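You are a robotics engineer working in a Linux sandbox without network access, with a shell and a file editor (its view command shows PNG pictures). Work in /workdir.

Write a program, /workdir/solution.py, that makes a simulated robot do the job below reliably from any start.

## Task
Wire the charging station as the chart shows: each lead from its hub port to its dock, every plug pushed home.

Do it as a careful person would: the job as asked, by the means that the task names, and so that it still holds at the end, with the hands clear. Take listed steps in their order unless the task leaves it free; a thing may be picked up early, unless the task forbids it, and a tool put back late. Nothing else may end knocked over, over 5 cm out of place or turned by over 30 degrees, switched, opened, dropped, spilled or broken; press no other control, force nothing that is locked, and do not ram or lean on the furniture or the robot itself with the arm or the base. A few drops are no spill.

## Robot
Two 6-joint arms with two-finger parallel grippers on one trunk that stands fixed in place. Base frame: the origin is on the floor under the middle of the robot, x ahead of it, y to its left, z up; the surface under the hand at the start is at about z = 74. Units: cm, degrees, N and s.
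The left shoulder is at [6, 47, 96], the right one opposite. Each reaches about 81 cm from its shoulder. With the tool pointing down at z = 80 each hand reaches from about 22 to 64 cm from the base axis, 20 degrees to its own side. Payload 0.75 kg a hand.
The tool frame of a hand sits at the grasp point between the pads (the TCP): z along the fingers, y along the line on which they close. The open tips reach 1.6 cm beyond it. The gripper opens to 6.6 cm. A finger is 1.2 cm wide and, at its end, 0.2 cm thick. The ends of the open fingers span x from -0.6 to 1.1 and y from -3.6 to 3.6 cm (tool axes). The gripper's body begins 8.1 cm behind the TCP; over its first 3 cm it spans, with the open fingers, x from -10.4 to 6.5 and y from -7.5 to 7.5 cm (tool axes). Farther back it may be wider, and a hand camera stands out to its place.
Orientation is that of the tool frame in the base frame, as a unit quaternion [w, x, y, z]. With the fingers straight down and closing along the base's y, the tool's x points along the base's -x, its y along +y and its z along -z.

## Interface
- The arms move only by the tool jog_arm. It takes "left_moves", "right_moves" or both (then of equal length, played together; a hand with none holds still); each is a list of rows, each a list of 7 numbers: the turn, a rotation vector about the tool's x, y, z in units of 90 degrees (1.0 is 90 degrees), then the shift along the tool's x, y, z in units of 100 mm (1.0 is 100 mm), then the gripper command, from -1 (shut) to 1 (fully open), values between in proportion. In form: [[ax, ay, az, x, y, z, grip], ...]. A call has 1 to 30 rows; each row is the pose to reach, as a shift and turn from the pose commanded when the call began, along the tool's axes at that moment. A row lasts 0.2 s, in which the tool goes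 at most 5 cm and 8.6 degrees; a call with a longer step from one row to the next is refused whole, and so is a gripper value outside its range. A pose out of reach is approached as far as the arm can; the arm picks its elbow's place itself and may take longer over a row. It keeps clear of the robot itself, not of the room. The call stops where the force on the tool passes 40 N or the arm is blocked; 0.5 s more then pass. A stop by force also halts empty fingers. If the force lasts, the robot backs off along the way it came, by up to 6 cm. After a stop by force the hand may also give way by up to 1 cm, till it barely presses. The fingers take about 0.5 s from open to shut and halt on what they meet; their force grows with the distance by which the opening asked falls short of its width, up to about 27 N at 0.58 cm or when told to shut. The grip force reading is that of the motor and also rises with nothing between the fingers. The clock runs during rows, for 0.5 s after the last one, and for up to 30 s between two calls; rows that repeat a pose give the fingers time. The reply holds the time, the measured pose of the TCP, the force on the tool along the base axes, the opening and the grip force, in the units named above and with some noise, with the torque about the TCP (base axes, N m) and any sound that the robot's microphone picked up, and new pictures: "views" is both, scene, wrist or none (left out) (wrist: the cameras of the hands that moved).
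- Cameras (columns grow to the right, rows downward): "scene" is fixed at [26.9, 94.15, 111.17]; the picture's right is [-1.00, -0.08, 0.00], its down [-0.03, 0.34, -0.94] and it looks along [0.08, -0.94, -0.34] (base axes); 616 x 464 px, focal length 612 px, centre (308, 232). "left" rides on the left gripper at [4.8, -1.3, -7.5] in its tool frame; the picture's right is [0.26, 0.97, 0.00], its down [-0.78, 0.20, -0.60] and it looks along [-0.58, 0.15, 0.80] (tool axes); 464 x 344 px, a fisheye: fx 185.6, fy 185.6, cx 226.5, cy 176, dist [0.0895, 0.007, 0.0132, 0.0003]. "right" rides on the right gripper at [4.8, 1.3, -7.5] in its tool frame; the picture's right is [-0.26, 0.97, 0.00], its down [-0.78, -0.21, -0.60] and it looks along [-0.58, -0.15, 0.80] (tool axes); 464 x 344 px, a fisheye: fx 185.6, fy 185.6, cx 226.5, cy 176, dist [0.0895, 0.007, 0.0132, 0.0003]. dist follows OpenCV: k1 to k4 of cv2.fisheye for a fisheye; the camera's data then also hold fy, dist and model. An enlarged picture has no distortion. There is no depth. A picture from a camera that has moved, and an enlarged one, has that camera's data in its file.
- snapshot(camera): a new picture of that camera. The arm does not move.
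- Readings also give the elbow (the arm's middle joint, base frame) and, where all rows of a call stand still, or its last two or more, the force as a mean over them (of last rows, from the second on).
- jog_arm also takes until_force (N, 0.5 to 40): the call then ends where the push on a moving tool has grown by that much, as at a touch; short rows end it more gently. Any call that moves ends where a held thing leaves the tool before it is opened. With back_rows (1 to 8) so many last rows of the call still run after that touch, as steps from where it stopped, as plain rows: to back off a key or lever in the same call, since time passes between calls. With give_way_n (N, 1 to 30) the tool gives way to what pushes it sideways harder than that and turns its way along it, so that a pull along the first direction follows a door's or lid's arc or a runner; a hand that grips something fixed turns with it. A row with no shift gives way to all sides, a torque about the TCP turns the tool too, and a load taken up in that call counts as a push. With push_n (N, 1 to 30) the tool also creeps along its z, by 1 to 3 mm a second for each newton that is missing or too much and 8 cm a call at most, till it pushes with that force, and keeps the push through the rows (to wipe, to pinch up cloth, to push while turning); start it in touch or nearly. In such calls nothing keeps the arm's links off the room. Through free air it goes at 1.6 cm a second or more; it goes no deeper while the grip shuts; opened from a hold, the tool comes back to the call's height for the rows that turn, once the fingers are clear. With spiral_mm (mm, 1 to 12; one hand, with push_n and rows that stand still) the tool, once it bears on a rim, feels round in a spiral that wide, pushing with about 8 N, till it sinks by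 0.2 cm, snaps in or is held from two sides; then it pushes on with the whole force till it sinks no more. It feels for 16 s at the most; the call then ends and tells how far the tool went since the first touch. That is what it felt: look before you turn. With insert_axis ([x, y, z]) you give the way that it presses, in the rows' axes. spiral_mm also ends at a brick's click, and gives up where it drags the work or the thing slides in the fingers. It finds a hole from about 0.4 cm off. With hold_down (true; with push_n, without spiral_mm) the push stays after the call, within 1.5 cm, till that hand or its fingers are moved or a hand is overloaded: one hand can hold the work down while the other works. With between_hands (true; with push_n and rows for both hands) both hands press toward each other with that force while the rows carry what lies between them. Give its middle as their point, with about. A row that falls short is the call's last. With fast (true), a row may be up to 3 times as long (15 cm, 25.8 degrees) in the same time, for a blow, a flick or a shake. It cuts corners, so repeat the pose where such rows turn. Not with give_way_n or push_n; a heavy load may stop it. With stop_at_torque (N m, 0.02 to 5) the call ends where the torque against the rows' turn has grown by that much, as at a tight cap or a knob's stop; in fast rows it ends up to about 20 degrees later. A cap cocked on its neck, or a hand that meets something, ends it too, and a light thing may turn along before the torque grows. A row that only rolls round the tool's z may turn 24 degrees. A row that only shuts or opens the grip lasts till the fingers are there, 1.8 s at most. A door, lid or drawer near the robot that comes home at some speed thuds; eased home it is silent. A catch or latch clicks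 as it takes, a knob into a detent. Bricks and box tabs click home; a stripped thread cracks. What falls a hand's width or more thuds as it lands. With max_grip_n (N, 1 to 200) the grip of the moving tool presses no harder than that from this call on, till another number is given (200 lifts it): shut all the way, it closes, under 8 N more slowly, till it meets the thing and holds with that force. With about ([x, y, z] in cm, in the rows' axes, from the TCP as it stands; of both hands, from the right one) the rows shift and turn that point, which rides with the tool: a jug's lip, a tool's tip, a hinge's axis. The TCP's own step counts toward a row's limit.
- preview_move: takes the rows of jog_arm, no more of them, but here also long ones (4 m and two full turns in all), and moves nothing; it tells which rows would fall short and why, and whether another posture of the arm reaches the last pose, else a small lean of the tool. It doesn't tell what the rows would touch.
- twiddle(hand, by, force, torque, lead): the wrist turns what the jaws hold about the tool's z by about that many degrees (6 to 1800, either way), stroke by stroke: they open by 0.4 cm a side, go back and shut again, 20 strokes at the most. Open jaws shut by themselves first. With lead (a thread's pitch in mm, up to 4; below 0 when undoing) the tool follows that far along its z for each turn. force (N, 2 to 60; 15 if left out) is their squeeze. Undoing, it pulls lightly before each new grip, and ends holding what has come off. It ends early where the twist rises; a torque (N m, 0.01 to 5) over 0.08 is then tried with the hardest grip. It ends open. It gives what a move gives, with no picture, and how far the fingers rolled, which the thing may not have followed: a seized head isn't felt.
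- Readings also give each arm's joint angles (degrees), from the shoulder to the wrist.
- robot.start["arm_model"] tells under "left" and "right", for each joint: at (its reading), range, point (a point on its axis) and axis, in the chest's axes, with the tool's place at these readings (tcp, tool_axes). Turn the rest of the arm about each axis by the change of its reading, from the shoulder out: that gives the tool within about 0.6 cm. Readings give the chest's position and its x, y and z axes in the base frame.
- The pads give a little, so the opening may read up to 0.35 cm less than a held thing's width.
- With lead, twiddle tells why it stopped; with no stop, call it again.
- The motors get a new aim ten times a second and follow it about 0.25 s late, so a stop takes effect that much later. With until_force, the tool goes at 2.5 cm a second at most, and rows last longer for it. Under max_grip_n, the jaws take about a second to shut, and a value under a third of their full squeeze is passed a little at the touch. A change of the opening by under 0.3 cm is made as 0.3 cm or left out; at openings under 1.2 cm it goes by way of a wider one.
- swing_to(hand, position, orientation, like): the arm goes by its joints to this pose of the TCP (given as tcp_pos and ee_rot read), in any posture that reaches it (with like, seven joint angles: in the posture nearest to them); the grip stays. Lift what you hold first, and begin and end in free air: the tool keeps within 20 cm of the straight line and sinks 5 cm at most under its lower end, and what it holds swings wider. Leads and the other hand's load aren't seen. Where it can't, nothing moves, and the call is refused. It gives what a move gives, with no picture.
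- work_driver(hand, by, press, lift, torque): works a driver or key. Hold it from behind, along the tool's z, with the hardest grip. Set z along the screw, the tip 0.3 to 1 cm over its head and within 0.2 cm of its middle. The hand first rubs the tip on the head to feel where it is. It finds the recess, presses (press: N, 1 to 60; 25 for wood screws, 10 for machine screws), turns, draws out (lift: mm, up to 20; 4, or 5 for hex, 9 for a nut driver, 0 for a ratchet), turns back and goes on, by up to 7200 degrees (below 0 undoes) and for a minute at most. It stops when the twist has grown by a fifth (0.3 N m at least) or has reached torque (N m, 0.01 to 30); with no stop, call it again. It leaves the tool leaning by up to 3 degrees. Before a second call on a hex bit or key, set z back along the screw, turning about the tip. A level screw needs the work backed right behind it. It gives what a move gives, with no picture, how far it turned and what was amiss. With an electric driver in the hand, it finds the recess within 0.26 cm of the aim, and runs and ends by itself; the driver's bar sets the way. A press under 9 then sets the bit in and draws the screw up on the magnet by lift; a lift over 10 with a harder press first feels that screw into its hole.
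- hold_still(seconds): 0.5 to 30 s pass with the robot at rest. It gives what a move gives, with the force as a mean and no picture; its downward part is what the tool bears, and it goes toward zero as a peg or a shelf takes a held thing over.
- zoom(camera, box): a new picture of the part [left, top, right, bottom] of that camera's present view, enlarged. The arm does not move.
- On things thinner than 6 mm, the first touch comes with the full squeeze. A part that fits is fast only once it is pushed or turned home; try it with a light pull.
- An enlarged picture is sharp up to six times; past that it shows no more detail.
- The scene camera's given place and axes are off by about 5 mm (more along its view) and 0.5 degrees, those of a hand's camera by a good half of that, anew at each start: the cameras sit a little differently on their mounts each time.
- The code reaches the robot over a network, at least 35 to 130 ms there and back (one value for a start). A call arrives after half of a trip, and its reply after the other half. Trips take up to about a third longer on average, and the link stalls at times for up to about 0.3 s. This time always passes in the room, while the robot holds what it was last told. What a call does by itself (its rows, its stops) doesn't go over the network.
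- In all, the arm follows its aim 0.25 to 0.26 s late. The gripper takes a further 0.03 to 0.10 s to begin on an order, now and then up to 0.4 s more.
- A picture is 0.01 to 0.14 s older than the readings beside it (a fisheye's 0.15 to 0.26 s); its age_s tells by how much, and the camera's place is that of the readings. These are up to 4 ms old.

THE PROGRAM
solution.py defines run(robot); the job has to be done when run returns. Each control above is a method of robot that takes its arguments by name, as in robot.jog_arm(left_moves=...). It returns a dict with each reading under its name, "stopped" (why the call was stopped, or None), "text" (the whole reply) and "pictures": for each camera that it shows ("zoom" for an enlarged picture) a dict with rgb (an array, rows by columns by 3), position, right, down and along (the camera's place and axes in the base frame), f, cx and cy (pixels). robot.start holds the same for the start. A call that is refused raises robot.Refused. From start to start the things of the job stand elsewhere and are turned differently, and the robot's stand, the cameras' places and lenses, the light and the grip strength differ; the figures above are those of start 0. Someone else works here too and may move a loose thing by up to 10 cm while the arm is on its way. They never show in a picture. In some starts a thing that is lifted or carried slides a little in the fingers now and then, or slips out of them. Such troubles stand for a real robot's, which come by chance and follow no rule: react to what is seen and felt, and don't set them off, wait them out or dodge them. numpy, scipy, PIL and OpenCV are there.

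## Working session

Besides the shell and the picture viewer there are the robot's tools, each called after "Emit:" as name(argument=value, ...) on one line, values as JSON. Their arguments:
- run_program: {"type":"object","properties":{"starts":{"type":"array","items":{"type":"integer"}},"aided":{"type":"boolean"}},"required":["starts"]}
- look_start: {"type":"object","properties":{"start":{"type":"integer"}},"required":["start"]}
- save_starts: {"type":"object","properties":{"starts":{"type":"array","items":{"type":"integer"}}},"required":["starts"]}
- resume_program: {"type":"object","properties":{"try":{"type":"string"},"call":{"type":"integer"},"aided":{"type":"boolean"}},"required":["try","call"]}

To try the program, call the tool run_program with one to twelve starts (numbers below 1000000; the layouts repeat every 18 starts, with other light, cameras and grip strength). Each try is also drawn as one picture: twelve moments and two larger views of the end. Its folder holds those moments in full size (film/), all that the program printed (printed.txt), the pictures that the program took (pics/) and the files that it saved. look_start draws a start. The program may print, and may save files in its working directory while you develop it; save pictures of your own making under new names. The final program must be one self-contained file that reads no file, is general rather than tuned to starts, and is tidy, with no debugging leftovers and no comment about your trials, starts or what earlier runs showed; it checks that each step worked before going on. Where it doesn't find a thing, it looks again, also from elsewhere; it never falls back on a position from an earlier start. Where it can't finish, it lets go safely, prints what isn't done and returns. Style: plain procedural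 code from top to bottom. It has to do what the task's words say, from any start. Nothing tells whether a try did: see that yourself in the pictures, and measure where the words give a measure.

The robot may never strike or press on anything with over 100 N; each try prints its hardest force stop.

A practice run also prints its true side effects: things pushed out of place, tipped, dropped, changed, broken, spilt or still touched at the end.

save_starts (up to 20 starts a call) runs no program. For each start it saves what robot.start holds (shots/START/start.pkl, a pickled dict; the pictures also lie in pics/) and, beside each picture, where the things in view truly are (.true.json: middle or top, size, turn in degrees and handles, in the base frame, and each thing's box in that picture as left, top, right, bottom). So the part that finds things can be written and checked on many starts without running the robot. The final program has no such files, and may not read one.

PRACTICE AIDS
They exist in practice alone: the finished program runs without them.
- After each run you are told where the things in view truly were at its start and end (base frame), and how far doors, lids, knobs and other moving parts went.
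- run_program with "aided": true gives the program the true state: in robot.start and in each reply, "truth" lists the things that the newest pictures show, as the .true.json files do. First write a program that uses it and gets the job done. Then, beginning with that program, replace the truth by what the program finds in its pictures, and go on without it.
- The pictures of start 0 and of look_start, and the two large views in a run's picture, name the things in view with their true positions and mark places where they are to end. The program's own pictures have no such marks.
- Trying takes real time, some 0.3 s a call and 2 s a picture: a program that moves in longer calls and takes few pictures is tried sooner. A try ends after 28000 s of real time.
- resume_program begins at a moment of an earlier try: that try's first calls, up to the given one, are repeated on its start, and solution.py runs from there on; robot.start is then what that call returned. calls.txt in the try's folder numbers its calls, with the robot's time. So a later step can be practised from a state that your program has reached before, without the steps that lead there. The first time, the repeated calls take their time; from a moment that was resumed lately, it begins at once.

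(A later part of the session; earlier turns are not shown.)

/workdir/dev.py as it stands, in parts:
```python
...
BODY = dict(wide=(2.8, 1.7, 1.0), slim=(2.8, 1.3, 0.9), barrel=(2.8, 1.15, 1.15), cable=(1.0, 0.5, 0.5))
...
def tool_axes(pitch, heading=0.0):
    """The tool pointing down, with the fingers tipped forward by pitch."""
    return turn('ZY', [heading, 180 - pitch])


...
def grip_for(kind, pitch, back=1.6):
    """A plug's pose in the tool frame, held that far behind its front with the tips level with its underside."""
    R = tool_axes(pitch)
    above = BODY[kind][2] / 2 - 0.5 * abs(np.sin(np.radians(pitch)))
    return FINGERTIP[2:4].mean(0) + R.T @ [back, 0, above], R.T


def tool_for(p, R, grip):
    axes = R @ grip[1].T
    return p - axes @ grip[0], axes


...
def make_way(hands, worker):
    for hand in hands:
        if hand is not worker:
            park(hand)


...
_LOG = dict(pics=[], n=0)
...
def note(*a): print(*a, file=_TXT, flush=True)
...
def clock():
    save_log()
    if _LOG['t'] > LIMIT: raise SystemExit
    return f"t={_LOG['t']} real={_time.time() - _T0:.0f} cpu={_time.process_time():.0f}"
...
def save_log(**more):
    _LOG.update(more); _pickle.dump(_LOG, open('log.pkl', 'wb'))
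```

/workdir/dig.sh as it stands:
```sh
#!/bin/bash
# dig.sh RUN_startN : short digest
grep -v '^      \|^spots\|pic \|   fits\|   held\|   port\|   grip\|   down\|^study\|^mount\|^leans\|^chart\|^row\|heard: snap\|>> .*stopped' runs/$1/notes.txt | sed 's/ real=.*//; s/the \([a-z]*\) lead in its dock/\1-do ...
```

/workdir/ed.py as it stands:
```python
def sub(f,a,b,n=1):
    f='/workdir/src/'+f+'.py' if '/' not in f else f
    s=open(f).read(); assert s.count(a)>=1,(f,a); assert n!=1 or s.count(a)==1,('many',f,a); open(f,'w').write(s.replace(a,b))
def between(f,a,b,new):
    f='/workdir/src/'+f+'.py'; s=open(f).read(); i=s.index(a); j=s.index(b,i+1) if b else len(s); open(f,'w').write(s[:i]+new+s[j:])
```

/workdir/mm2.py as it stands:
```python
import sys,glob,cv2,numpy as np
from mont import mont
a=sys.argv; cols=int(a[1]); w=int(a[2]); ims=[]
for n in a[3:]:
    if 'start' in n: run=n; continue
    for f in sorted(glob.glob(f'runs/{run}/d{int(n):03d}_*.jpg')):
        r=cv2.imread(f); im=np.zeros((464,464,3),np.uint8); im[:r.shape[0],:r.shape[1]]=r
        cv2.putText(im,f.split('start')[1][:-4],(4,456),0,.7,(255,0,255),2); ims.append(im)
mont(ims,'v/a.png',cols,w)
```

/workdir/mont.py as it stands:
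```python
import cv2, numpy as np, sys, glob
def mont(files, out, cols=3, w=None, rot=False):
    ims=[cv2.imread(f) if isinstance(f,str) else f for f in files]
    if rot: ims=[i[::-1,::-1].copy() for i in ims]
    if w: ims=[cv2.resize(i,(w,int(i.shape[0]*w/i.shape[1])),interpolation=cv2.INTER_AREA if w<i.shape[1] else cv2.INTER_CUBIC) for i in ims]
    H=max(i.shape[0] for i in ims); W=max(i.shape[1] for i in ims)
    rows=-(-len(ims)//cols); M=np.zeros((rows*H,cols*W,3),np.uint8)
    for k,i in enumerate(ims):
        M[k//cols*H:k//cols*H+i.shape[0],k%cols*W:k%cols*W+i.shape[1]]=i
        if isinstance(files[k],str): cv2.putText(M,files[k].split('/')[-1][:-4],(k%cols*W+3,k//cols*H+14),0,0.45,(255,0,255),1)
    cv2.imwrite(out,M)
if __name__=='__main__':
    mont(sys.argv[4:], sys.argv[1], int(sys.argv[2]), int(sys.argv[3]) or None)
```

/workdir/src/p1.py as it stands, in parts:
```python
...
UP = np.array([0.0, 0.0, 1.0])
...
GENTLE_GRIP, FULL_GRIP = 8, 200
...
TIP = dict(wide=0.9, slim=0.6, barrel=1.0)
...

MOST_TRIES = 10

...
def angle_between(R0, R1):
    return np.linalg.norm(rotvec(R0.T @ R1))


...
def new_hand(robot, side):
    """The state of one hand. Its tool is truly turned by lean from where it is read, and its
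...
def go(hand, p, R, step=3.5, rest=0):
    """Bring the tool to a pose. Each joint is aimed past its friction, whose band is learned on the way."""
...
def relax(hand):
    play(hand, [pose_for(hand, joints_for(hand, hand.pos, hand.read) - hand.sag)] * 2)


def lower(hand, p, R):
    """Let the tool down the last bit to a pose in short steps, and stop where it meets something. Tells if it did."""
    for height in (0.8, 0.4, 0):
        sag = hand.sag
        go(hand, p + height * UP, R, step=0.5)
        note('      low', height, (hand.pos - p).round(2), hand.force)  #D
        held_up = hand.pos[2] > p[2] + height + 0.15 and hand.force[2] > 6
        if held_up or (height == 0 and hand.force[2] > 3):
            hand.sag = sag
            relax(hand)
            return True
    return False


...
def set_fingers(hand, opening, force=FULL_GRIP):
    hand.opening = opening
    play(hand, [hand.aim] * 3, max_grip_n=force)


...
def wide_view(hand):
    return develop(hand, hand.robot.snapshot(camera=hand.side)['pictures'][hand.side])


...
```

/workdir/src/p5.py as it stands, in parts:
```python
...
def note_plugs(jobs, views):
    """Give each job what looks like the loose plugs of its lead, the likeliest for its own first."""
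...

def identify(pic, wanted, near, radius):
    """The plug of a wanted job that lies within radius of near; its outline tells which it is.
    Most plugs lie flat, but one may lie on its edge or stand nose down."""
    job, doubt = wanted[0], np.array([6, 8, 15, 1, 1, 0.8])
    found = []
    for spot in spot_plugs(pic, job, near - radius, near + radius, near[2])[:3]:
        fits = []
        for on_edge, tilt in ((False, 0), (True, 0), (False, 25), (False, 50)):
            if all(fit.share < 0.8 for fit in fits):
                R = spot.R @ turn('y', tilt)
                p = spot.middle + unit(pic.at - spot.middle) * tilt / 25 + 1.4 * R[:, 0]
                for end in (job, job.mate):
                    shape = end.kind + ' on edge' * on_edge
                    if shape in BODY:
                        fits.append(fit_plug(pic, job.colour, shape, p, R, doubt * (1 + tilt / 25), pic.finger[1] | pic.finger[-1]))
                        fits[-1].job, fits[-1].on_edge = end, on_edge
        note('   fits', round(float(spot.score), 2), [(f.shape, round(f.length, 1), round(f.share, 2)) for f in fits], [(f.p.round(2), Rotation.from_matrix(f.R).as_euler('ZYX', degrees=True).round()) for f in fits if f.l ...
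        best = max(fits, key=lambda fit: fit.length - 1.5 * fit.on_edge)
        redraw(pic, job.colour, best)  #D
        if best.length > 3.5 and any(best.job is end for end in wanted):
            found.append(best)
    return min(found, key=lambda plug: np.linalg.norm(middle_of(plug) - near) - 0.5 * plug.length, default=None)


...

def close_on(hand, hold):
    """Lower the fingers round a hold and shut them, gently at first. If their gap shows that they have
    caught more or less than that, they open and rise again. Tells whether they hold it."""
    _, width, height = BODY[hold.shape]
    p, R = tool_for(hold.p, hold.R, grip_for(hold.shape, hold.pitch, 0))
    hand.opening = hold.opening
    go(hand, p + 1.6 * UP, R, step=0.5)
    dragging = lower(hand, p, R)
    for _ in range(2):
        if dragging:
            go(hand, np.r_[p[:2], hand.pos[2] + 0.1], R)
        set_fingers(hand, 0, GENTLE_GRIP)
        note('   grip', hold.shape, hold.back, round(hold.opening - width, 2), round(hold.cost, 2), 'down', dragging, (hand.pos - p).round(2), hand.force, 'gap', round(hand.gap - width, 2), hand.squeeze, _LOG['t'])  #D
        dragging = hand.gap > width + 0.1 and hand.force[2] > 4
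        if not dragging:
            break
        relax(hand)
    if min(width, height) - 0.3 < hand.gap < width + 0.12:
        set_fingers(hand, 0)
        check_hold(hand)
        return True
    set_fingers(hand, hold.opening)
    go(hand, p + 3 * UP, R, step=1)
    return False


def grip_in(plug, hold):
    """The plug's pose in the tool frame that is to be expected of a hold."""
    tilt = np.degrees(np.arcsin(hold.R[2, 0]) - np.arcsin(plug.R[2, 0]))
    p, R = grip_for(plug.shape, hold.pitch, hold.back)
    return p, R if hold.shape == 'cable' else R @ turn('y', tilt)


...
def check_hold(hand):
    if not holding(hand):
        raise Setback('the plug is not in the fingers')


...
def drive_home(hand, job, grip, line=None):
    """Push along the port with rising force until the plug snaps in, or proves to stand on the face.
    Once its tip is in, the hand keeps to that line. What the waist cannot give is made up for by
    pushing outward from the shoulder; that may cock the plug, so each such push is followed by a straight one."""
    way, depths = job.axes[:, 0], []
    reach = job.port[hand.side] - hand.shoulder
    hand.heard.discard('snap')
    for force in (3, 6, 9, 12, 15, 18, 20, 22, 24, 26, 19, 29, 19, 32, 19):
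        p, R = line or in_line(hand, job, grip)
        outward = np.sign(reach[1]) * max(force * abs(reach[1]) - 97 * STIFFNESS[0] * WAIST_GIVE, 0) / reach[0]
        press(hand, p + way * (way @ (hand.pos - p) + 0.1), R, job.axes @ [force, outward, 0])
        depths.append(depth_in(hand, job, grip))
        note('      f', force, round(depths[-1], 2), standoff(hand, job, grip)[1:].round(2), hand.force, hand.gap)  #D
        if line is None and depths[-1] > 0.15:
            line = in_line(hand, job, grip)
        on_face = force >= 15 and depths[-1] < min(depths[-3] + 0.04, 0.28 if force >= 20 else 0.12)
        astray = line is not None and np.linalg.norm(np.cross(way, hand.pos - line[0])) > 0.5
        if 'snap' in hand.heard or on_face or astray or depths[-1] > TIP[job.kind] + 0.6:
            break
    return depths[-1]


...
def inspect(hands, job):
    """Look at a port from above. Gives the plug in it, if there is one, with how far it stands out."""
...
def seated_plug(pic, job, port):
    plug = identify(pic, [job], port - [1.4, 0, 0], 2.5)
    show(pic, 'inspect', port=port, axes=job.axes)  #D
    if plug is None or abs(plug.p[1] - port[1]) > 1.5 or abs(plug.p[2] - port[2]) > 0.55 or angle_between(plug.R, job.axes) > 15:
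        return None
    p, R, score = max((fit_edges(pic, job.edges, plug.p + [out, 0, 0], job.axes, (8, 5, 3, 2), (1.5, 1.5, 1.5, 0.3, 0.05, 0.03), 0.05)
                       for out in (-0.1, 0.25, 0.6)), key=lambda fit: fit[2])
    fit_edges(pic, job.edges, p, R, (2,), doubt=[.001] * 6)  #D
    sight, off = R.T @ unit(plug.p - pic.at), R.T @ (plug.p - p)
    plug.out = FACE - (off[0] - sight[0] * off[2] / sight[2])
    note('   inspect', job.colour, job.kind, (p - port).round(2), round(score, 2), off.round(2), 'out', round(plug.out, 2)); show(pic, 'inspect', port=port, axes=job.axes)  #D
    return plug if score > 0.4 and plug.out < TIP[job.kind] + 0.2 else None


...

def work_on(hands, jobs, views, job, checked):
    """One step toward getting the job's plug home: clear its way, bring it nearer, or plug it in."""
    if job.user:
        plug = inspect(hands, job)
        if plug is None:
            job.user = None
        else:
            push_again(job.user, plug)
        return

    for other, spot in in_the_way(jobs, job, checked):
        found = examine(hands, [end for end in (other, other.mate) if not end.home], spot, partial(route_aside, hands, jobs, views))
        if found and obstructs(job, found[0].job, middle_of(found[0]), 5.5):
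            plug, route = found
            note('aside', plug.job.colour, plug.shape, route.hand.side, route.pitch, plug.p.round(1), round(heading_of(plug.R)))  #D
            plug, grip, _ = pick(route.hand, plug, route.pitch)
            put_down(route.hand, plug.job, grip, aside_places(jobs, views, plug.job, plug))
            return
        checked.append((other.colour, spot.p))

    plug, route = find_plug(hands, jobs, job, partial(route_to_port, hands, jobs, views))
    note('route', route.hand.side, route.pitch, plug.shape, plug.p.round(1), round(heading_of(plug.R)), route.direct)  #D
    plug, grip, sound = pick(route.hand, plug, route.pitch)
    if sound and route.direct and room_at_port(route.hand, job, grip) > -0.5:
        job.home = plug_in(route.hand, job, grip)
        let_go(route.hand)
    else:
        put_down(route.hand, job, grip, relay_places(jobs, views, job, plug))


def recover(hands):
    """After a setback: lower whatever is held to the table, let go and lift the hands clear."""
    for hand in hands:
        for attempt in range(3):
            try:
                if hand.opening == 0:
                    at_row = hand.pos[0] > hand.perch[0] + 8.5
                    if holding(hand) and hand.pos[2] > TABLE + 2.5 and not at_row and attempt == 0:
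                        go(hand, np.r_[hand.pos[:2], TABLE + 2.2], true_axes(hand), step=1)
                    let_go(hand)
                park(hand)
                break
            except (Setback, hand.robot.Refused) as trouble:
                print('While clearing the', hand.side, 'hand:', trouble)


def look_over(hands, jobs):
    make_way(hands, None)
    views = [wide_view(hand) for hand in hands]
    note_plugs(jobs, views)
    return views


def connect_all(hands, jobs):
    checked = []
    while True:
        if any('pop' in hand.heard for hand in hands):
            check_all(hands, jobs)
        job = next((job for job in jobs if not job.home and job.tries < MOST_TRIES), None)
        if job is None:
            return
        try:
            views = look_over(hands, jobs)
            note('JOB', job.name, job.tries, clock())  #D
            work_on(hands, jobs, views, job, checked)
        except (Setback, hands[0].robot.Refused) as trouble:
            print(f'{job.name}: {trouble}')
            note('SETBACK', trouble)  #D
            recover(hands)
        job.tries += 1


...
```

View /workdir/runs/034_start35/film.png

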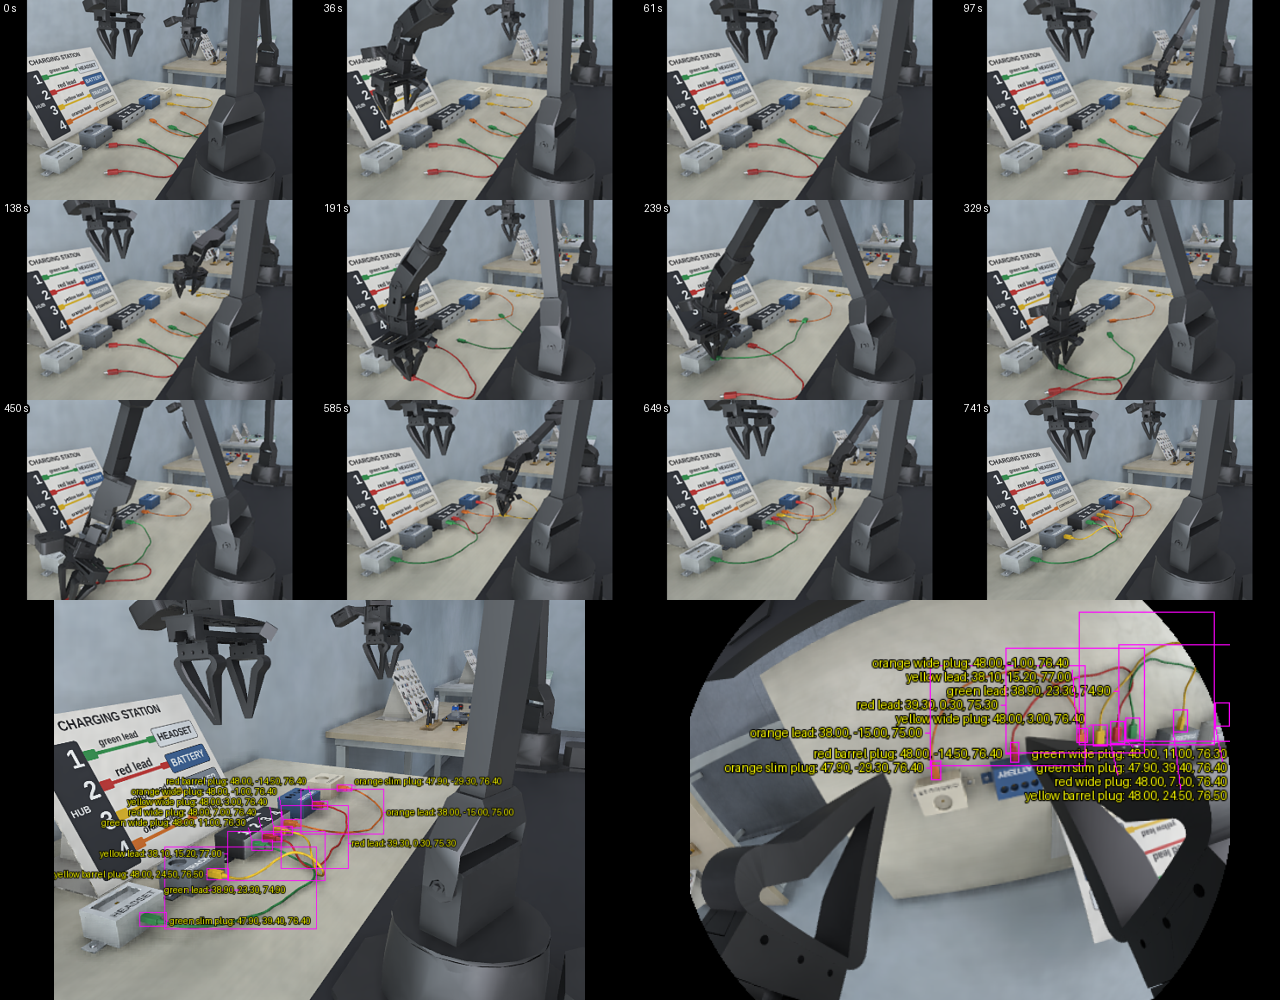

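```bash
cd /workdir && cp -r src src_v6; for s in 35 22 19 26; do echo == $s; ./dig.sh 034_start$s | sed 's/| clearance \([-0-9.]*\) True/ cl \1/g; s/| hemmed 0.0 0.0//g' | cut -c1-330; done
```

```text
== 35
JOB orange-dock 0 t=67.6|aside yellow barrel right 5 [ 47.1 -34.5 74.5] 5 cl 2.2| put [ 37.6 -37.2 74.5]
orange-dock 1 t=101.5|aside yellow wide right 5 [ 46. -19.7 74.4] 5 cl 2.6| put [ 43.6 -44.7 74.5]
orange-dock 2 t=134.0|route right 20 slim [ 36.7 -11.7 74.5] -32 True cl 11.6| R snap 0.52
green-dock 0 t=172.0|aside red barrel left 5 [38.1 38.9 74.4] 35 cl 8.0| put [37.6 47.8 74.5]
green-dock 1 t=203.6|route left 15 slim [40.4 19.5 74.1] -4 True cl 9.2| R stuck 1.99
green-dock 2 t=246.9
green-dock 3 t=255.2|aside red wide left 15 [47. 26.3 74.2] -2 cl 2.9| put [43.6 55.3 74.5]
green-dock 4 t=286.4|route left 15 slim [49.2 39.8 76. ] -11 True cl 0.5| unsound 0.28 5.9| put [43.6 37.8 74.5]
green-dock 5 t=319.4|route left 10 slim [43.4 37.1 74.2] -12 True cl 4.9| R snap 0.61
orange-hub 0 t=355.1|route right 30 wide [44. 2.9 74.1] 46 True cl 3.9| R snap 0.62
green-hub 0 t=397.0|route left 15 wide [39.5 13.3 74.2] -41 True cl 7.1| R snap 0.82
red-hub 0 t=438.9|route left 30 wide [39.4 54.7 74.1] 67 True cl 6.5| R snap 0.76
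red-dock 0 t=483.9|route left 25 barrel [38.4 45. 74.4] 85 False cl 6.6| put [34.6 0.3 74.5]
red-dock 1 t=522.5|route right 25 barrel [34.1 -2. 75.2] -52 True cl 13.1| R snap 0.92
yellow-hub 0 t=561.6|route right 5 wide [ 43.5 -45.1 74.4] -15 False cl 6.2| put [34.6 -4.7 74.5]
yellow-hub 1 t=596.3|route left 25 wide [34.4 -2.9 74.2] 28 True cl 14.5| R snap 0.84
yellow-dock 0 t=637.4|route right 25 barrel [ 37.1 -33.2 74.8] -74 False cl 8.4| put [34.6 7.8 74.5]
yellow-dock 1 t=676.4|route left 30 barrel [35.6 6.7 74.2] -7 True cl 14.9| R snap 0.98| insp orange slim 0.12| insp red barrel 0.14| insp orange wide 0.12| insp yellow wide 0.07| insp red wide 0.09| insp green wide 0.12| insp yellow barrel 0.08| insp green slim 0.06|END [] t=741.4|
== 22
JOB orange-dock 0 t=67.0|aside yellow barrel right 5 [ 46.5 -33.2 74.5] 30 cl 1.4| put [ 37.3 -36.9 74.5]
orange-dock 1 t=99.1|aside yellow wide right 5 [ 38.4 -20.3 74.4] 21 cl 8.1| put [ 43.3 -44.4 74.5]
orange-dock 2 t=129.9|route right 20 slim [ 40.9 -11.2 74.5] 7 True cl 8.8| R snap 0.67
green-dock 0 t=166.9|aside red barrel left 5 [46.3 49.6 74.4] -18 cl 3.3| put [37.3 50.6 74.5]
green-dock 1 t=198.5|aside red wide left 5 [41.8 36.4 74.2] -13 cl 5.7| put [43.3 55.6 74.5]
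green-dock 2 t=229.6|route left 20 slim [37.6 30. 74.5] 36 True cl 10.1| R snap 0.68
orange-hub 0 t=271.1|route right 30 wide [39.3 4.4 75.2] 57 True cl 7.0| R snap 0.85
green-hub 0 t=312.2|route left 25 wide [46.6 16.3 73.9] -17 True cl 3.5| R snap 0.64
yellow-hub 0 t=351.9|route right 5 wide [ 43.5 -44.1 74.4] -12 False cl 5.6| put [34.3 0.6 74.5]
yellow-hub 1 t=386.0|route left 30 wide [36.2 2.8 74.7] 31 True cl 12.6| R snap 0.68
yellow-dock 0 t=428.9|route right 25 barrel [ 33.8 -32. 73.9] -76 False cl 11.1| put [34.3 -4.4 74.5]
yellow-dock 1 t=466.3|route left 30 barrel [36.5 -3.4 74.3] -6 True cl 13.6| R snap 0.68
red-hub 0 t=505.9|route left 10 wide [43.1 55.6 74.2] 14 True cl 6.3| R snap 0.75
red-dock 0 t=547.4|route left 25 barrel [38. 40.1 74.9] 56 False cl 8.6| put [34.3 -1.9 74.5]
red-dock 1 t=584.1|route right 30 barrel [33.7 1.1 74.5] 17 True cl 16.0| R snap 1.11| insp orange slim 0.06| insp red barrel 0.06| insp orange wide 0.14| insp yellow wide 0.02| insp red wide 0.1| insp green wide 0.32| insp yellow barrel 0.09| insp green slim 0.11
green-hub 1 t=646.8| insp green wide 0.11| AGAIN green wide set()| insp orange slim 0.06| insp red barrel 0.06| insp orange wide 0.14| insp yellow wide 0.46| insp red wide 0.09| insp green wide 0.04| insp yellow barrel 0.09| insp green slim 0.11
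yellow-hub 2 t=710.5| insp yellow wide 0.52| AGAIN yellow wide set()
yellow-hub 3 t=746.8| insp yellow wide 0.06| AGAIN yellow wide set()| insp orange slim 0.05| insp red barrel 0.06| insp orange wide 0.14| insp yellow wide 0.02| insp red wide 0.09| insp green wide -0.0| insp yellow barrel 0.09| insp green slim 0.11|END [] t=811.0|
== 19
JOB orange-dock 0 t=77.5|aside yellow barrel right 5 [ 36.7 -31.9 74.4] -31 cl 9.6| put [ 37.2 -36.8 74.5]
orange-dock 1 t=114.0|aside yellow wide right 5 [ 44.5 -18.6 74.4] -8 cl 3.2| put [ 43.2 -44.3 74.5]
orange-dock 2 t=147.6|route right 20 slim [41.8 -9.6 74.4] -16 True cl 7.0| R snap 0.6
green-dock 0 t=192.2|aside red barrel left 5 [41.9 45.2 74.3] 30 cl 4.5| put [37.2 48.2 74.5]
green-dock 1 t=226.7|aside red wide left 15 [49.3 32.7 74.1] 28 cl -0.1| unsound 0.24 32.9| put [43.2 55.7 74.5]
green-dock 2 t=262.9|route left 15 slim [42.1 24. 74.1] -20 True cl 6.4| R stuck 0.95
green-dock 3 t=312.7| insp green slim 0.19| AGAIN green slim {'snap'}
orange-hub 0 t=340.6|route right 30 wide [45.5 4.4 74.6] 52 True cl 1.7| R snap 0.8
green-hub 0 t=384.4|route left 20 wide [37.4 8.9 74.1] -55 True cl 8.8| R snap 0.86
yellow-hub 0 t=427.4|route right 5 wide [ 42.7 -44.9 74.4] -23 False cl 6.9| put [34.2 -4.3 74.5]
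yellow-hub 1 t=463.8|route left 25 wide [34.5 -2.9 74.2] 28 True cl 14.0| R snap 0.84
yellow-dock 0 t=509.2|route right 25 barrel [ 35.9 -32.2 74.3] -76 False cl 9.4| put [37.2 -4.3 74.5]
yellow-dock 1 t=549.8|route left 25 barrel [37.9 -3.7 74.2] -1 True cl 12.4| hemmed 0.29 0.0| R snap 0.84
red-hub 0 t=594.6|route left 10 wide [42.7 55.8 74.2] 11 True cl 6.7|SETBACK stopped in row 1 (left hand): the held thing left the tool
red-hub 1 t=647.0| insp red wide 0.3| AGAIN red wide {'snap'}
red-dock 0 t=677.2|route left 25 barrel [36.7 42.6 74.4] 71 False cl 8.9| put [37.2 0.7 74.5]
red-dock 1 t=719.1|route right 30 barrel [36.3 1.3 74.5] -4 True cl 13.8| unsound 0.36 7.3| put [34.2 -4.3 74.5]
red-dock 2 t=769.9|route right 30 barrel [34.5 -0.2 74.5] 12 True cl 15.4| R snap 1.06| insp orange slim 0.07| insp red barrel 0.17| insp orange wide 0.18| insp yellow wide 0.08| insp red wide 0.21| insp green wide 0.08| insp yellow barrel 0.15| insp green slim 0.2|END [] t=839.3|
== 26
JOB orange-dock 0 t=69.7|aside yellow wide right 5 [ 46.5 -21.7 74.4] -28 cl 1.3| put [ 43.7 -44.4 74.5]
orange-dock 1 t=102.2|route right 25 slim [ 44.2 -11.3 74.4] 13 True cl 6.4| R snap 0.6
green-dock 0 t=140.6|aside red barrel left 5 [48.1 44. 74.4] -30 cl 1.7| put [37.7 48.1 74.5]
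green-dock 1 t=173.0|aside red wide left 5 [40.7 31.5 74.4] -21 cl 6.3| put [43.7 53.1 74.5]
green-dock 2 t=204.4|route left 15 slim [45.4 24.6 74.2] -11 True cl 3.7| R snap 0.62
orange-hub 0 t=245.0|route right 25 wide [39.3 3.3 73.9] 55 True cl 7.5| R snap 0.74
green-hub 0 t=289.4|route left 20 wide [42.2 9.5 74.2] -42 True cl 4.9| R snap 0.87
red-hub 0 t=331.3|route left 5 wide [43.8 53.4 74.3] 13 True cl 4.8| R snap 0.85
red-dock 0 t=376.2|route left 25 barrel [38.4 37.4 74.5] 51 False cl 8.6| hemmed 1.0 0.0| clearance 8.6 False|SETBACK the lead did not come between the fingers by itself
red-dock 1 t=421.8|route left 25 barrel [38.1 37.7 74.5] 54 False cl 8.7| hemmed 1.0 0.0| unsound 0.35 8.2| put [34.7 -1.9 74.5]
red-dock 2 t=462.3|route right 30 barrel [36. 1.4 75. ] 5 True cl 14.8| R snap 0.94
yellow-hub 0 t=500.8|route right 5 wide [ 43.4 -44.8 74.2] -12 False cl 6.2| put [34.7 -4.4 74.5]
yellow-hub 1 t=535.6|route left 20 wide [34.8 -5.7 74.4] 16 True cl 14.7| hemmed 0.14 0.0| R snap 0.9
yellow-dock 0 t=585.0|route right 25 barrel [ 39.3 -32.7 75. ] -70 False cl 6.8| put [34.7 8.1 74.5]
yellow-dock 1 t=623.3|route left 30 barrel [35.4 5.5 74.5] -8 True cl 15.1| R snap 0.86| insp orange slim 0.08| insp red barrel 0.07| insp orange wide -0.06| insp yellow wide -0.02| insp red wide 0.0| insp green wide -0.01| insp yellow barrel 0.18| insp green slim 0.07|END [] t=691.7|
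```

```bash
cd /workdir && grep -B48 -A14 'stuck 1.99' runs/034_start35/notes.txt | cut -c1-200; grep -A2 -B3 'inspect.*out 0.[3-9]' runs/034_start22/notes.txt | cut -c1-220
```

```text
      low 0.4 [-0.09  0.04  0.37] [ 0.  -0.2  1.2]
      low 0 [-0.09  0.01 -0.02] [-2.4  0.9  2. ]
   grip barrel 1.7 1.6 -0.03 down False [-0.05  0.2  -0.04] [-4.4  2.5 11.7] gap -0.07 13.3 185.6
   held [-1.52  0.04  1.18] [-0.2  3.  -0. ] 6.1 0.57 1.05 28.8 5
      low 0.8 [-0.03 -0.04  0.69] [ 1.4 -0.8  1.1]
      low 0.4 [-0.02 -0.05  0.38] [-1.4 -0.4  1.9]
      low 0 [0.05 0.02 0.09] [-3.7 -0.9  7.8]
   put [37.6 47.8 74.5] [0.06 0.02 0.09] [0.1 0.1 2. ]
spots orange [([43.0, 1.0], 30, [0.78, 0.63])]
spots green [([34.0, -8.0], -48, [0.78, 0.7]), ([38.0, 17.0], -6, [0.72, 0.78])]
spots red [([36.0, 46.0], 30, [0.68, 0.75]), ([44.0, 24.0], -6, [0.56, 0.5])]
spots yellow [([42.0, -46.0], -12, [0.73, 0.62]), ([36.0, -39.0], 54, [0.73, 0.74])]
JOB the green lead in its dock 1 t=203.6 real=368 cpu=34
   fits 0.94 [('slim', 10.2, 0.93), ('wide', 4.3, 0.39)] (array([40.45, 19.5 , 74.14]), array([-4., -2.,  3.]))
   [pic 41 plug]
route left 15 slim [40.4 19.5 74.1] -4 True
   clearance 9.2 True
   fits 0.94 [('slim', 10.0, 1.0), ('wide', 4.7, 0.44)] (array([40.48, 19.54, 74.35]), array([-4., -1.,  1.]))
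   [pic 42 near]
   hemmed 0.0 0.0
      low 0.8 [0.05 0.07 0.75] [-0.5 -0.4  1.7]
      low 0.4 [-0.03  0.04  0.3 ] [0.1 1.7 0.5]
      low 0 [-0.07  0.02  0.02] [-1.7  1.3  3.4]
   grip slim 1.7 1.6 -0.03 down True [-0.08 -0.05  0.14] [ 1.6 -1.6 -0.1] gap -0.07 9.1 218.1
   held [-1.63 -0.01  1.86] [-0.1 13.3  0. ] 6.1 0.93 1.19 29.8 1
   held [-1.66  0.02  1.94] [-0.2 12.7 -0. ] 6.0 0.79 1.19 31.0 1
   [pic 44 port]
   port [0.05 0.27 0.03] [ 0.2  0.4 -0.1] 0.9 18.6 [-0.05 -0.    0.04]
   held [-1.69  0.    1.91] [-0.2 12.5 -0. ] 6.4 0.93 1.19 29.8 1
   [pic 45 port]
   port [-0.03 -0.06  0.1 ] [-0.2  0.   0.1] 0.86 16.4 [ 0.03 -0.   -0.03]
      at 1.2 -1.29 [0.05 0.03]
      at 0.7 -0.79 [ 0.05 -0.12]
      at 0.4 -0.48 [ 0.04 -0.11]
      at 0.18 -0.29 [ 0.02 -0.01]
      at 0.0 -0.07 [-0.03  0.  ]
      f 3 -0.02 [-0.05  0.01] [-3.5 -1.  -2.1] 1.19
      f 6 0.08 [0.   0.01] [-5.1 -0.1 -4.1] 1.19
      f 9 0.17 [-0.05  0.01] [-8.9 -0.5 -3.6] 1.19
      f 12 0.33 [-0.04  0.08] [-14.   -0.7  -2. ] 1.19
      f 15 0.38 [-0.04  0.06] [-17.7   0.2  -0.3] 1.19
      f 18 0.45 [-0.06  0.13] [-21.    1.4  -0.8] 1.19
      f 20 0.51 [-0.04  0.18] [-24.8   2.2   2. ] 1.19
      f 22 0.57 [-0.06  0.16] [-27.9   2.3   3.2] 1.19
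      f 24 0.67 [-0.06  0.24] [-29.3   0.8   3.4] 1.19
      f 26 0.94 [-0.05  0.31] [-27.7   1.5   1. ] 1.23
      f 19 1.14 [-0.05  0.44] [-21.7   0.4   2.3] 1.19
      f 29 1.99 [-0.05  0.77] [-21.1  -1.3  -5.2] 1.23
   RESULT green slim left stuck 1.99
spots orange [([43.0, 1.0], 24, [0.76, 0.62])]
spots green [([38.0, 0.0], -78, [0.73, 0.66]), ([48.0, 38.0], 18, [0.72, 0.71])]
spots red [([45.0, 24.0], -6, [0.67, 0.52]), ([36.0, 46.0], 30, [0.67, 0.75])]
spots yellow [([42.0, -46.0], -18, [0.73, 0.61]), ([36.0, -39.0], 54, [0.73, 0.74])]
JOB the green lead in its dock 2 t=246.9 real=457 cpu=38
   fits 0.95 [('slim', 11.4, 1.0), ('wide', 4.4, 0.39)] (array([49.04, 39.5 , 76.28]), array([18., -2., -1.]))
   [pic 48 inspect]
spots orange [([43.0, 1.0], 24, [0.76, 0.63])]
spots green [([38.0, 0.0], -84, [0.72, 0.64]), ([48.0, 38.0], 18, [0.71, 0.71])]
spots red [([45.0, 24.0], -6, [0.69, 0.51]), ([36.0, 46.0], 30, [0.68, 0.75])]
spots yellow [([42.0, -46.0], -18, [0.73, 0.61]), ([36.0, -39.0], 54, [0.72, 0.74])]
JOB the green lead in its dock 3 t=255.2 real=470 cpu=41
   fits 0.96 [('wide', 11.6, 0.98), ('barrel', 3.9, 0.35)] (array([47.03, 26.31, 74.22]), array([-2., -2.,  2.]))
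   [pic 51 plug]
   [pic 112 inspect]
   fits 0.94 [('wide', 13.0, 1.0), ('slim', 7.6, 0.73)] (array([50.36, 12.38, 75.99]), array([-1., -2.,  0.]))
   [pic 113 inspect]
   inspect green wide [ 0.11 -0.06  0.04] 0.72 [-0.13 -0.05 -0.1 ] out 0.32
   [pic 113 inspect]
   fits 0.94 [('barrel', 12.5, 1.0), ('wide', 3.7, 0.29)] (array([50.22, 25.84, 76.07]), array([1., 1., 1.]))
--
   [pic 122 inspect]
   fits 0.94 [('wide', 12.6, 1.0), ('barrel', 5.1, 0.5)] (array([50.4 ,  4.34, 75.99]), array([-1., -1., -0.]))
   [pic 123 inspect]
   inspect yellow wide [ 0.17 -0.04 -0.  ] 0.67 [-0.29 -0.02 -0.07] out 0.46
   [pic 123 inspect]
   fits 0.96 [('wide', 12.6, 1.0), ('barrel', 4.2, 0.37)] (array([50.35,  8.35, 76.  ]), array([ 2., -0., -0.]))
--
JOB the yellow lead in hub port 3 2 t=710.5 real=1274 cpu=81
   fits 0.95 [('wide', 12.0, 1.0), ('barrel', 4.1, 0.4)] (array([50.42,  4.31, 75.99]), array([-1., -1., -0.]))
   [pic 130 inspect]
   inspect yellow wide [ 0.32 -0.06 -0.06] 0.64 [-0.42 -0.04 -0.  ] out 0.52
   [pic 130 inspect]
   fits 0.95 [('wide', 10.6, 1.0), ('barrel', 5.2, 0.77)] (array([50.46,  4.41, 76.01]), array([-1., -0., -0.]))
```

```bash
cd /workdir && python3 mm2.py 4 400 034_start35 43 45 48 034_start22 113 123 130 116 131
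```

```text
(no output)
```

View /workdir/v/a.png

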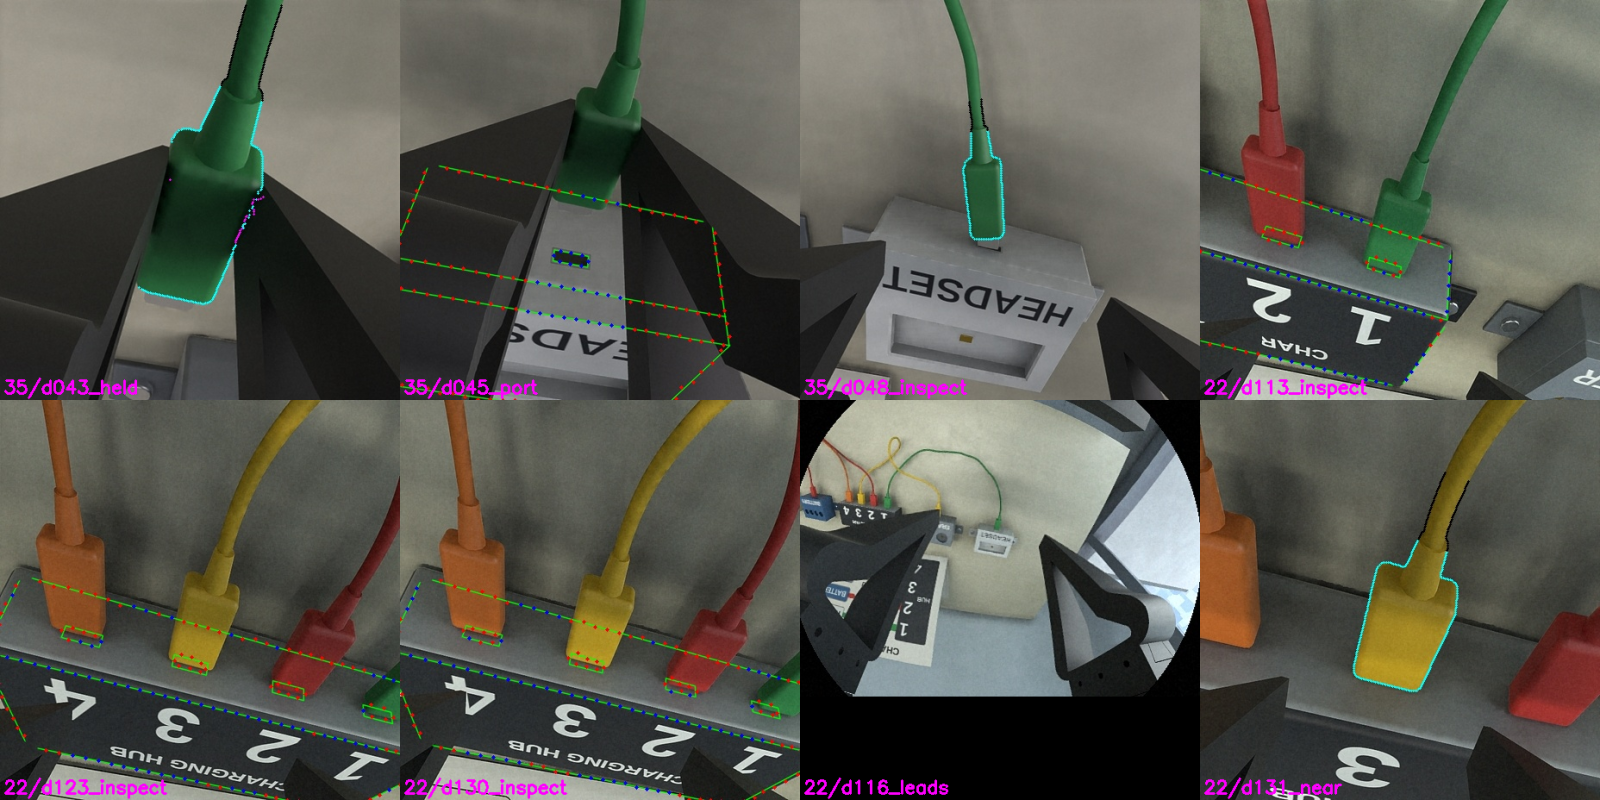

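```bash
cd /workdir && cat > t_gd.py <<'EOF'
import glob,re,sys,numpy as np
from dev import grip_for, tool_axes, BODY
for run in sys.argv[1:]:
    rows=[]; second=0; n=0
    for f in sorted(glob.glob(f'runs/{run}_*/notes.txt')):
        L=open(f).read().split('\n')
        for i,l in enumerate(L):
            if l.startswith('   grip'):
                n+=1
                if L[i+1].startswith('   grip'): second+=1; print(f.split('/')[1],l[:150],'\n      ',L[i+1][:150])
                elif L[i+1].startswith('   held') and 'cable' not in l:
                    kind=l.split()[1]
                    a=re.findall(r'\[(.*?)\]',L[i+1]); p=np.array(a[0].split(),float); e=np.array(a[1].split(),float)
                    R=tool_axes(e[1]); back,_,above=R@(p-[0.315,0,1.6])
                    low=above+0.5*abs(np.sin(np.radians(e[1])))-BODY[kind][2]/2
                    res=next((m for m in L[i+1:] if 'RESULT' in m or m.startswith('   put') or 'SETBACK' in m),'')
                    rows.append((kind,'True' in l,low,back,res.split()[4] if 'RESULT' in res else 'other',e[1]))
    print(run,'grips',n,'second',second)
    for kind in ('wide','slim','barrel'):
        for t in (False,True):
            v=np.array([r[2] for r in rows if r[0]==kind and r[1]==t])
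            if len(v): print(kind,t,len(v),'depth below underside',np.percentile(v,[5,25,50,75,95]).round(2))
    print([(r[0],round(r[2],2),round(r[3],1),r[5]) for r in rows if r[4]=='stuck'])
    print({k:sum(r[4]==k for r in rows) for k in ('snap','stuck','miss','other')})
EOF
python3 t_gd.py 033 034
```

```text
033 grips 212 second 0
wide False 83 depth below underside [-0.25 -0.11 -0.06 -0.03  0.03]
slim False 24 depth below underside [-0.18 -0.11 -0.08 -0.02  0.05]
barrel False 59 depth below underside [-0.17 -0.08 -0.01  0.04  0.09]
[('wide', 0.04, 1.0, 12.0), ('wide', -0.25, 2.7, -2.1), ('wide', -0.04, 1.6, 8.0), ('wide', -0.18, 2.5, 25.0)]
{'snap': 88, 'stuck': 4, 'miss': 4, 'other': 70}
034_start31    grip barrel 1.7 1.6 -0.03 down False [-0.27  0.38 -0.06] [-5.4  3.9 15.6] gap 0.67 6.1 186.5 
          grip barrel 1.7 1.6 -0.03 down True [0.15 0.05 0.35] [-0.4 -0.7 -2.5] gap -0.06 9.8 190.0
034_start31    grip slim 1.7 1.6 -0.03 down False [ 0.01  0.36 -0.01] [-4.7  4.1 13.4] gap 0.75 5.9 256.7 
          grip slim 1.7 1.6 -0.03 down True [-0.01 -0.15  0.17] [-0.5  0.3 -2.6] gap -0.05 8.4 260.2
034 grips 189 second 2
wide False 20 depth below underside [-0.21 -0.07 -0.02  0.03  0.07]
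wide True 60 depth below underside [-0.48 -0.31 -0.22 -0.15 -0.02]
slim False 5 depth below underside [-0.13 -0.11 -0.08 -0.03 -0.01]
slim True 20 depth below underside [-0.44 -0.31 -0.17 -0.13 -0.07]
barrel False 26 depth below underside [-0.14 -0.04  0.01  0.04  0.09]
barrel True 38 depth below underside [-0.47 -0.39 -0.28 -0.07  0.05]
[('wide', 0.02, 0.9, 4.4), ('wide', -0.49, 1.7, 30.9), ('slim', -0.29, 1.6, 13.2), ('slim', -0.14, 2.0, 13.3)]
{'snap': 92, 'stuck': 4, 'miss': 0, 'other': 73}
```

```bash
cd /workdir && cat > e7.py <<'EOF'
from ed import *
sub('p1',"and stop where it meets something. Tells if it did.","and stop where it meets something.")
sub('p1','''            relax(hand)
            return True
    return False
''','''            relax(hand)
            return
''')
between('p5','def close_on(','def grip_in','''def close_on(hand, hold):
    """Lower the fingers round a hold and shut them, gently at first, and a little higher if their tips stick on the table.
    If their gap shows that they have caught more or less than that, they open and rise again. Tells whether they hold it."""
    _, width, height = BODY[hold.shape]
    p, R = tool_for(hold.p, hold.R, grip_for(hold.shape, hold.pitch, 0))
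    hand.opening = hold.opening
    go(hand, p + 1.6 * UP, R, step=0.5)
    lower(hand, p, R)
    set_fingers(hand, 0, GENTLE_GRIP)
    note('   grip', hold.shape, hold.back, round(hold.opening - width, 2), round(hold.cost, 2), 'down', (hand.pos - p).round(2), hand.force, 'gap', round(hand.gap - width, 2), hand.squeeze, _LOG['t'])  #D
    if hand.gap > width + 0.1 and hand.force[2] > 4:
        relax(hand)
        go(hand, np.r_[p[:2], hand.pos[2] + 0.05], R)
        set_fingers(hand, 0, GENTLE_GRIP)
        note('   grip', hold.shape, 'True', (hand.pos - p).round(2), hand.force, 'gap', round(hand.gap - width, 2), hand.squeeze, _LOG['t'])  #D
    if min(width, height) - 0.3 < hand.gap < width + 0.12:
        set_fingers(hand, 0)
        check_hold(hand)
        return True
    set_fingers(hand, hold.opening)
    go(hand, p + 3 * UP, R, step=1)
    return False


''')
sub('p5','depths[-1] > TIP[job.kind] + 0.6','depths[-1] > TIP[job.kind] + 0.35')
sub('p5','angle_between(plug.R, job.axes) > 15:\n        return None','angle_between(plug.R, job.axes) > 25:\n        return None')
between('p5','def look_over(',None,'''def attempt(hands, name, step, *arguments):
    """Carry out a step and give its result. After a setback, report it and clear the hands."""
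    try:
        return step(hands, *arguments)
    except (Setback, hands[0].robot.Refused) as trouble:
        print(f'{name}: {trouble}')
        note('SETBACK', trouble)  #D
        recover(hands)
        return None


def confirm(hands, job, tolerance):
    plug = inspect(hands, job)
    job.home = plug is not None and plug.out < tolerance


def check_all(hands, jobs):
    """Look at every plug that went home, more strictly if a pop was heard. One that has come out is open once more."""
    tolerance = 0.3 if any('pop' in hand.heard for hand in hands) else 0.6
    for hand in hands:
        hand.heard.clear()
    for job in sorted((job for job in jobs if job.home), key=lambda job: job.p[1]):
        attempt(hands, job.name, confirm, job, tolerance)


def next_job(jobs):
    return next((job for job in jobs if not job.home and job.tries < MOST_TRIES), None)


def run(robot):
    hands = [new_hand(robot, side) for side in ('left', 'right')]
    for _ in range(3):
        jobs = attempt(hands, 'the survey', survey)
        if jobs:
            break
    else:
        print('Not done: no lead is connected, as the station could not be made out.')
        save_log()  #D
        return

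    checked = []
    while job := next_job(jobs):
        note('JOB', job.name, job.tries, clock())  #D
        attempt(hands, job.name, work_on, jobs, job, checked)
        job.tries += 1
        if next_job(jobs) is None or any('pop' in hand.heard for hand in hands):
            check_all(hands, jobs)

    recover(hands)
    missing = [job.name for job in jobs if not job.home]
    print('Not done: ' + '; '.join(missing) if missing else 'All plugs are home.')
    note('END', missing, clock()); save_log()  #D
''')
sub('p5','''def work_on(hands, jobs, views, job, checked):
    """One step toward getting the job's plug home: clear its way, bring it nearer, or plug it in."""
''','''def work_on(hands, jobs, job, checked):
    """One step toward getting the job's plug home: clear its way, bring it nearer, or plug it in."""
''')
sub('p5','''        return

    for other, spot in in_the_way''','''        return

    views = look_over(hands, jobs)
    for other, spot in in_the_way''')
sub('p5','''def identify(''','''def look_over(hands, jobs):
    """Park both hands and note the loose plugs that they see. Gives their pictures."""
    make_way(hands, None)
    views = [wide_view(hand) for hand in hands]
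    note_plugs(jobs, views)
    return views


def identify(''')
sub('p5','''        for attempt in range(3):
            try:''','''        for failures in range(3):
            try:''')
sub('p5','and attempt == 0','and not failures')
EOF
python3 e7.py && python3 build.py && python3 -c "import dev" && python3 --version && sed -n '/^def recover/,$p' src/p5.py; sed -n '/^def inspect/,/^def push_again/p' src/p5.py
```

```text
Python 3.13.15
def recover(hands):
    """After a setback: lower whatever is held to the table, let go and lift the hands clear."""
    for hand in hands:
        for failures in range(3):
            try:
                if hand.opening == 0:
                    at_row = hand.pos[0] > hand.perch[0] + 8.5
                    if holding(hand) and hand.pos[2] > TABLE + 2.5 and not at_row and not failures:
                        go(hand, np.r_[hand.pos[:2], TABLE + 2.2], true_axes(hand), step=1)
                    let_go(hand)
                park(hand)
                break
            except (Setback, hand.robot.Refused) as trouble:
                print('While clearing the', hand.side, 'hand:', trouble)


def attempt(hands, name, step, *arguments):
    """Carry out a step and give its result. After a setback, report it and clear the hands."""
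    try:
        return step(hands, *arguments)
    except (Setback, hands[0].robot.Refused) as trouble:
        print(f'{name}: {trouble}')
        note('SETBACK', trouble)  #D
        recover(hands)
        return None


def confirm(hands, job, tolerance):
    plug = inspect(hands, job)
    job.home = plug is not None and plug.out < tolerance


def check_all(hands, jobs):
    """Look at every plug that went home, more strictly if a pop was heard. One that has come out is open once more."""
    tolerance = 0.3 if any('pop' in hand.heard for hand in hands) else 0.6
    for hand in hands:
        hand.heard.clear()
    for job in sorted((job for job in jobs if job.home), key=lambda job: job.p[1]):
        attempt(hands, job.name, confirm, job, tolerance)


def next_job(jobs):
    return next((job for job in jobs if not job.home and job.tries < MOST_TRIES), None)


def run(robot):
    hands = [new_hand(robot, side) for side in ('left', 'right')]
    for _ in range(3):
        jobs = attempt(hands, 'the survey', survey)
        if jobs:
            break
    else:
        print('Not done: no lead is connected, as the station could not be made out.')
        save_log()  #D
        return

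    checked = []
    while job := next_job(jobs):
        note('JOB', job.name, job.tries, clock())  #D
        attempt(hands, job.name, work_on, jobs, job, checked)
        job.tries += 1
        if next_job(jobs) is None or any('pop' in hand.heard for hand in hands):
            check_all(hands, jobs)

    recover(hands)
    missing = [job.name for job in jobs if not job.home]
    print('Not done: ' + '; '.join(missing) if missing else 'All plugs are home.')
    note('END', missing, clock()); save_log()  #D
def inspect(hands, job):
    """Look at a port from above. Gives the plug in it, if there is one, with how far it stands out."""
    hand = job.user
    make_way(hands, hand)
    rise(hand, TABLE + 8)
    hand.lean, hand.opening = job.lean[hand.side], FULL_GAP
    port = job.port[hand.side]
    pic = look_down_on(hand, port - [2.5, 0, 0], [1, 0, 6.5], 170)
    return seated_plug(pic, job, port)


def seated_plug(pic, job, port):
    plug = identify(pic, [job], port - [1.4, 0, 0], 2.5)
    show(pic, 'inspect', port=port, axes=job.axes)  #D
    if plug is None or abs(plug.p[1] - port[1]) > 1.5 or abs(plug.p[2] - port[2]) > 0.55 or angle_between(plug.R, job.axes) > 25:
        return None
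    p, R, score = max((fit_edges(pic, job.edges, plug.p + [out, 0, 0], job.axes, (8, 5, 3, 2), (1.5, 1.5, 1.5, 0.3, 0.05, 0.03), 0.05)
                       for out in (-0.1, 0.25, 0.6)), key=lambda fit: fit[2])
    fit_edges(pic, job.edges, p, R, (2,), doubt=[.001] * 6)  #D
    sight, off = R.T @ unit(plug.p - pic.at), R.T @ (plug.p - p)
    plug.out = FACE - (off[0] - sight[0] * off[2] / sight[2])
    note('   inspect', job.colour, job.kind, (p - port).round(2), round(score, 2), off.round(2), 'out', round(plug.out, 2)); show(pic, 'inspect', port=port, axes=job.axes)  #D
    return plug if score > 0.4 and plug.out < TIP[job.kind] + 0.2 else None


def push_again(hand, plug):
```

```bash
cd /workdir && sed -i 's/^MOST_TRIES = 10/MOST_TRIES = 14/' src/p1.py && python3 build.py && python3 -c "import dev"
```

```text
(no output)
```

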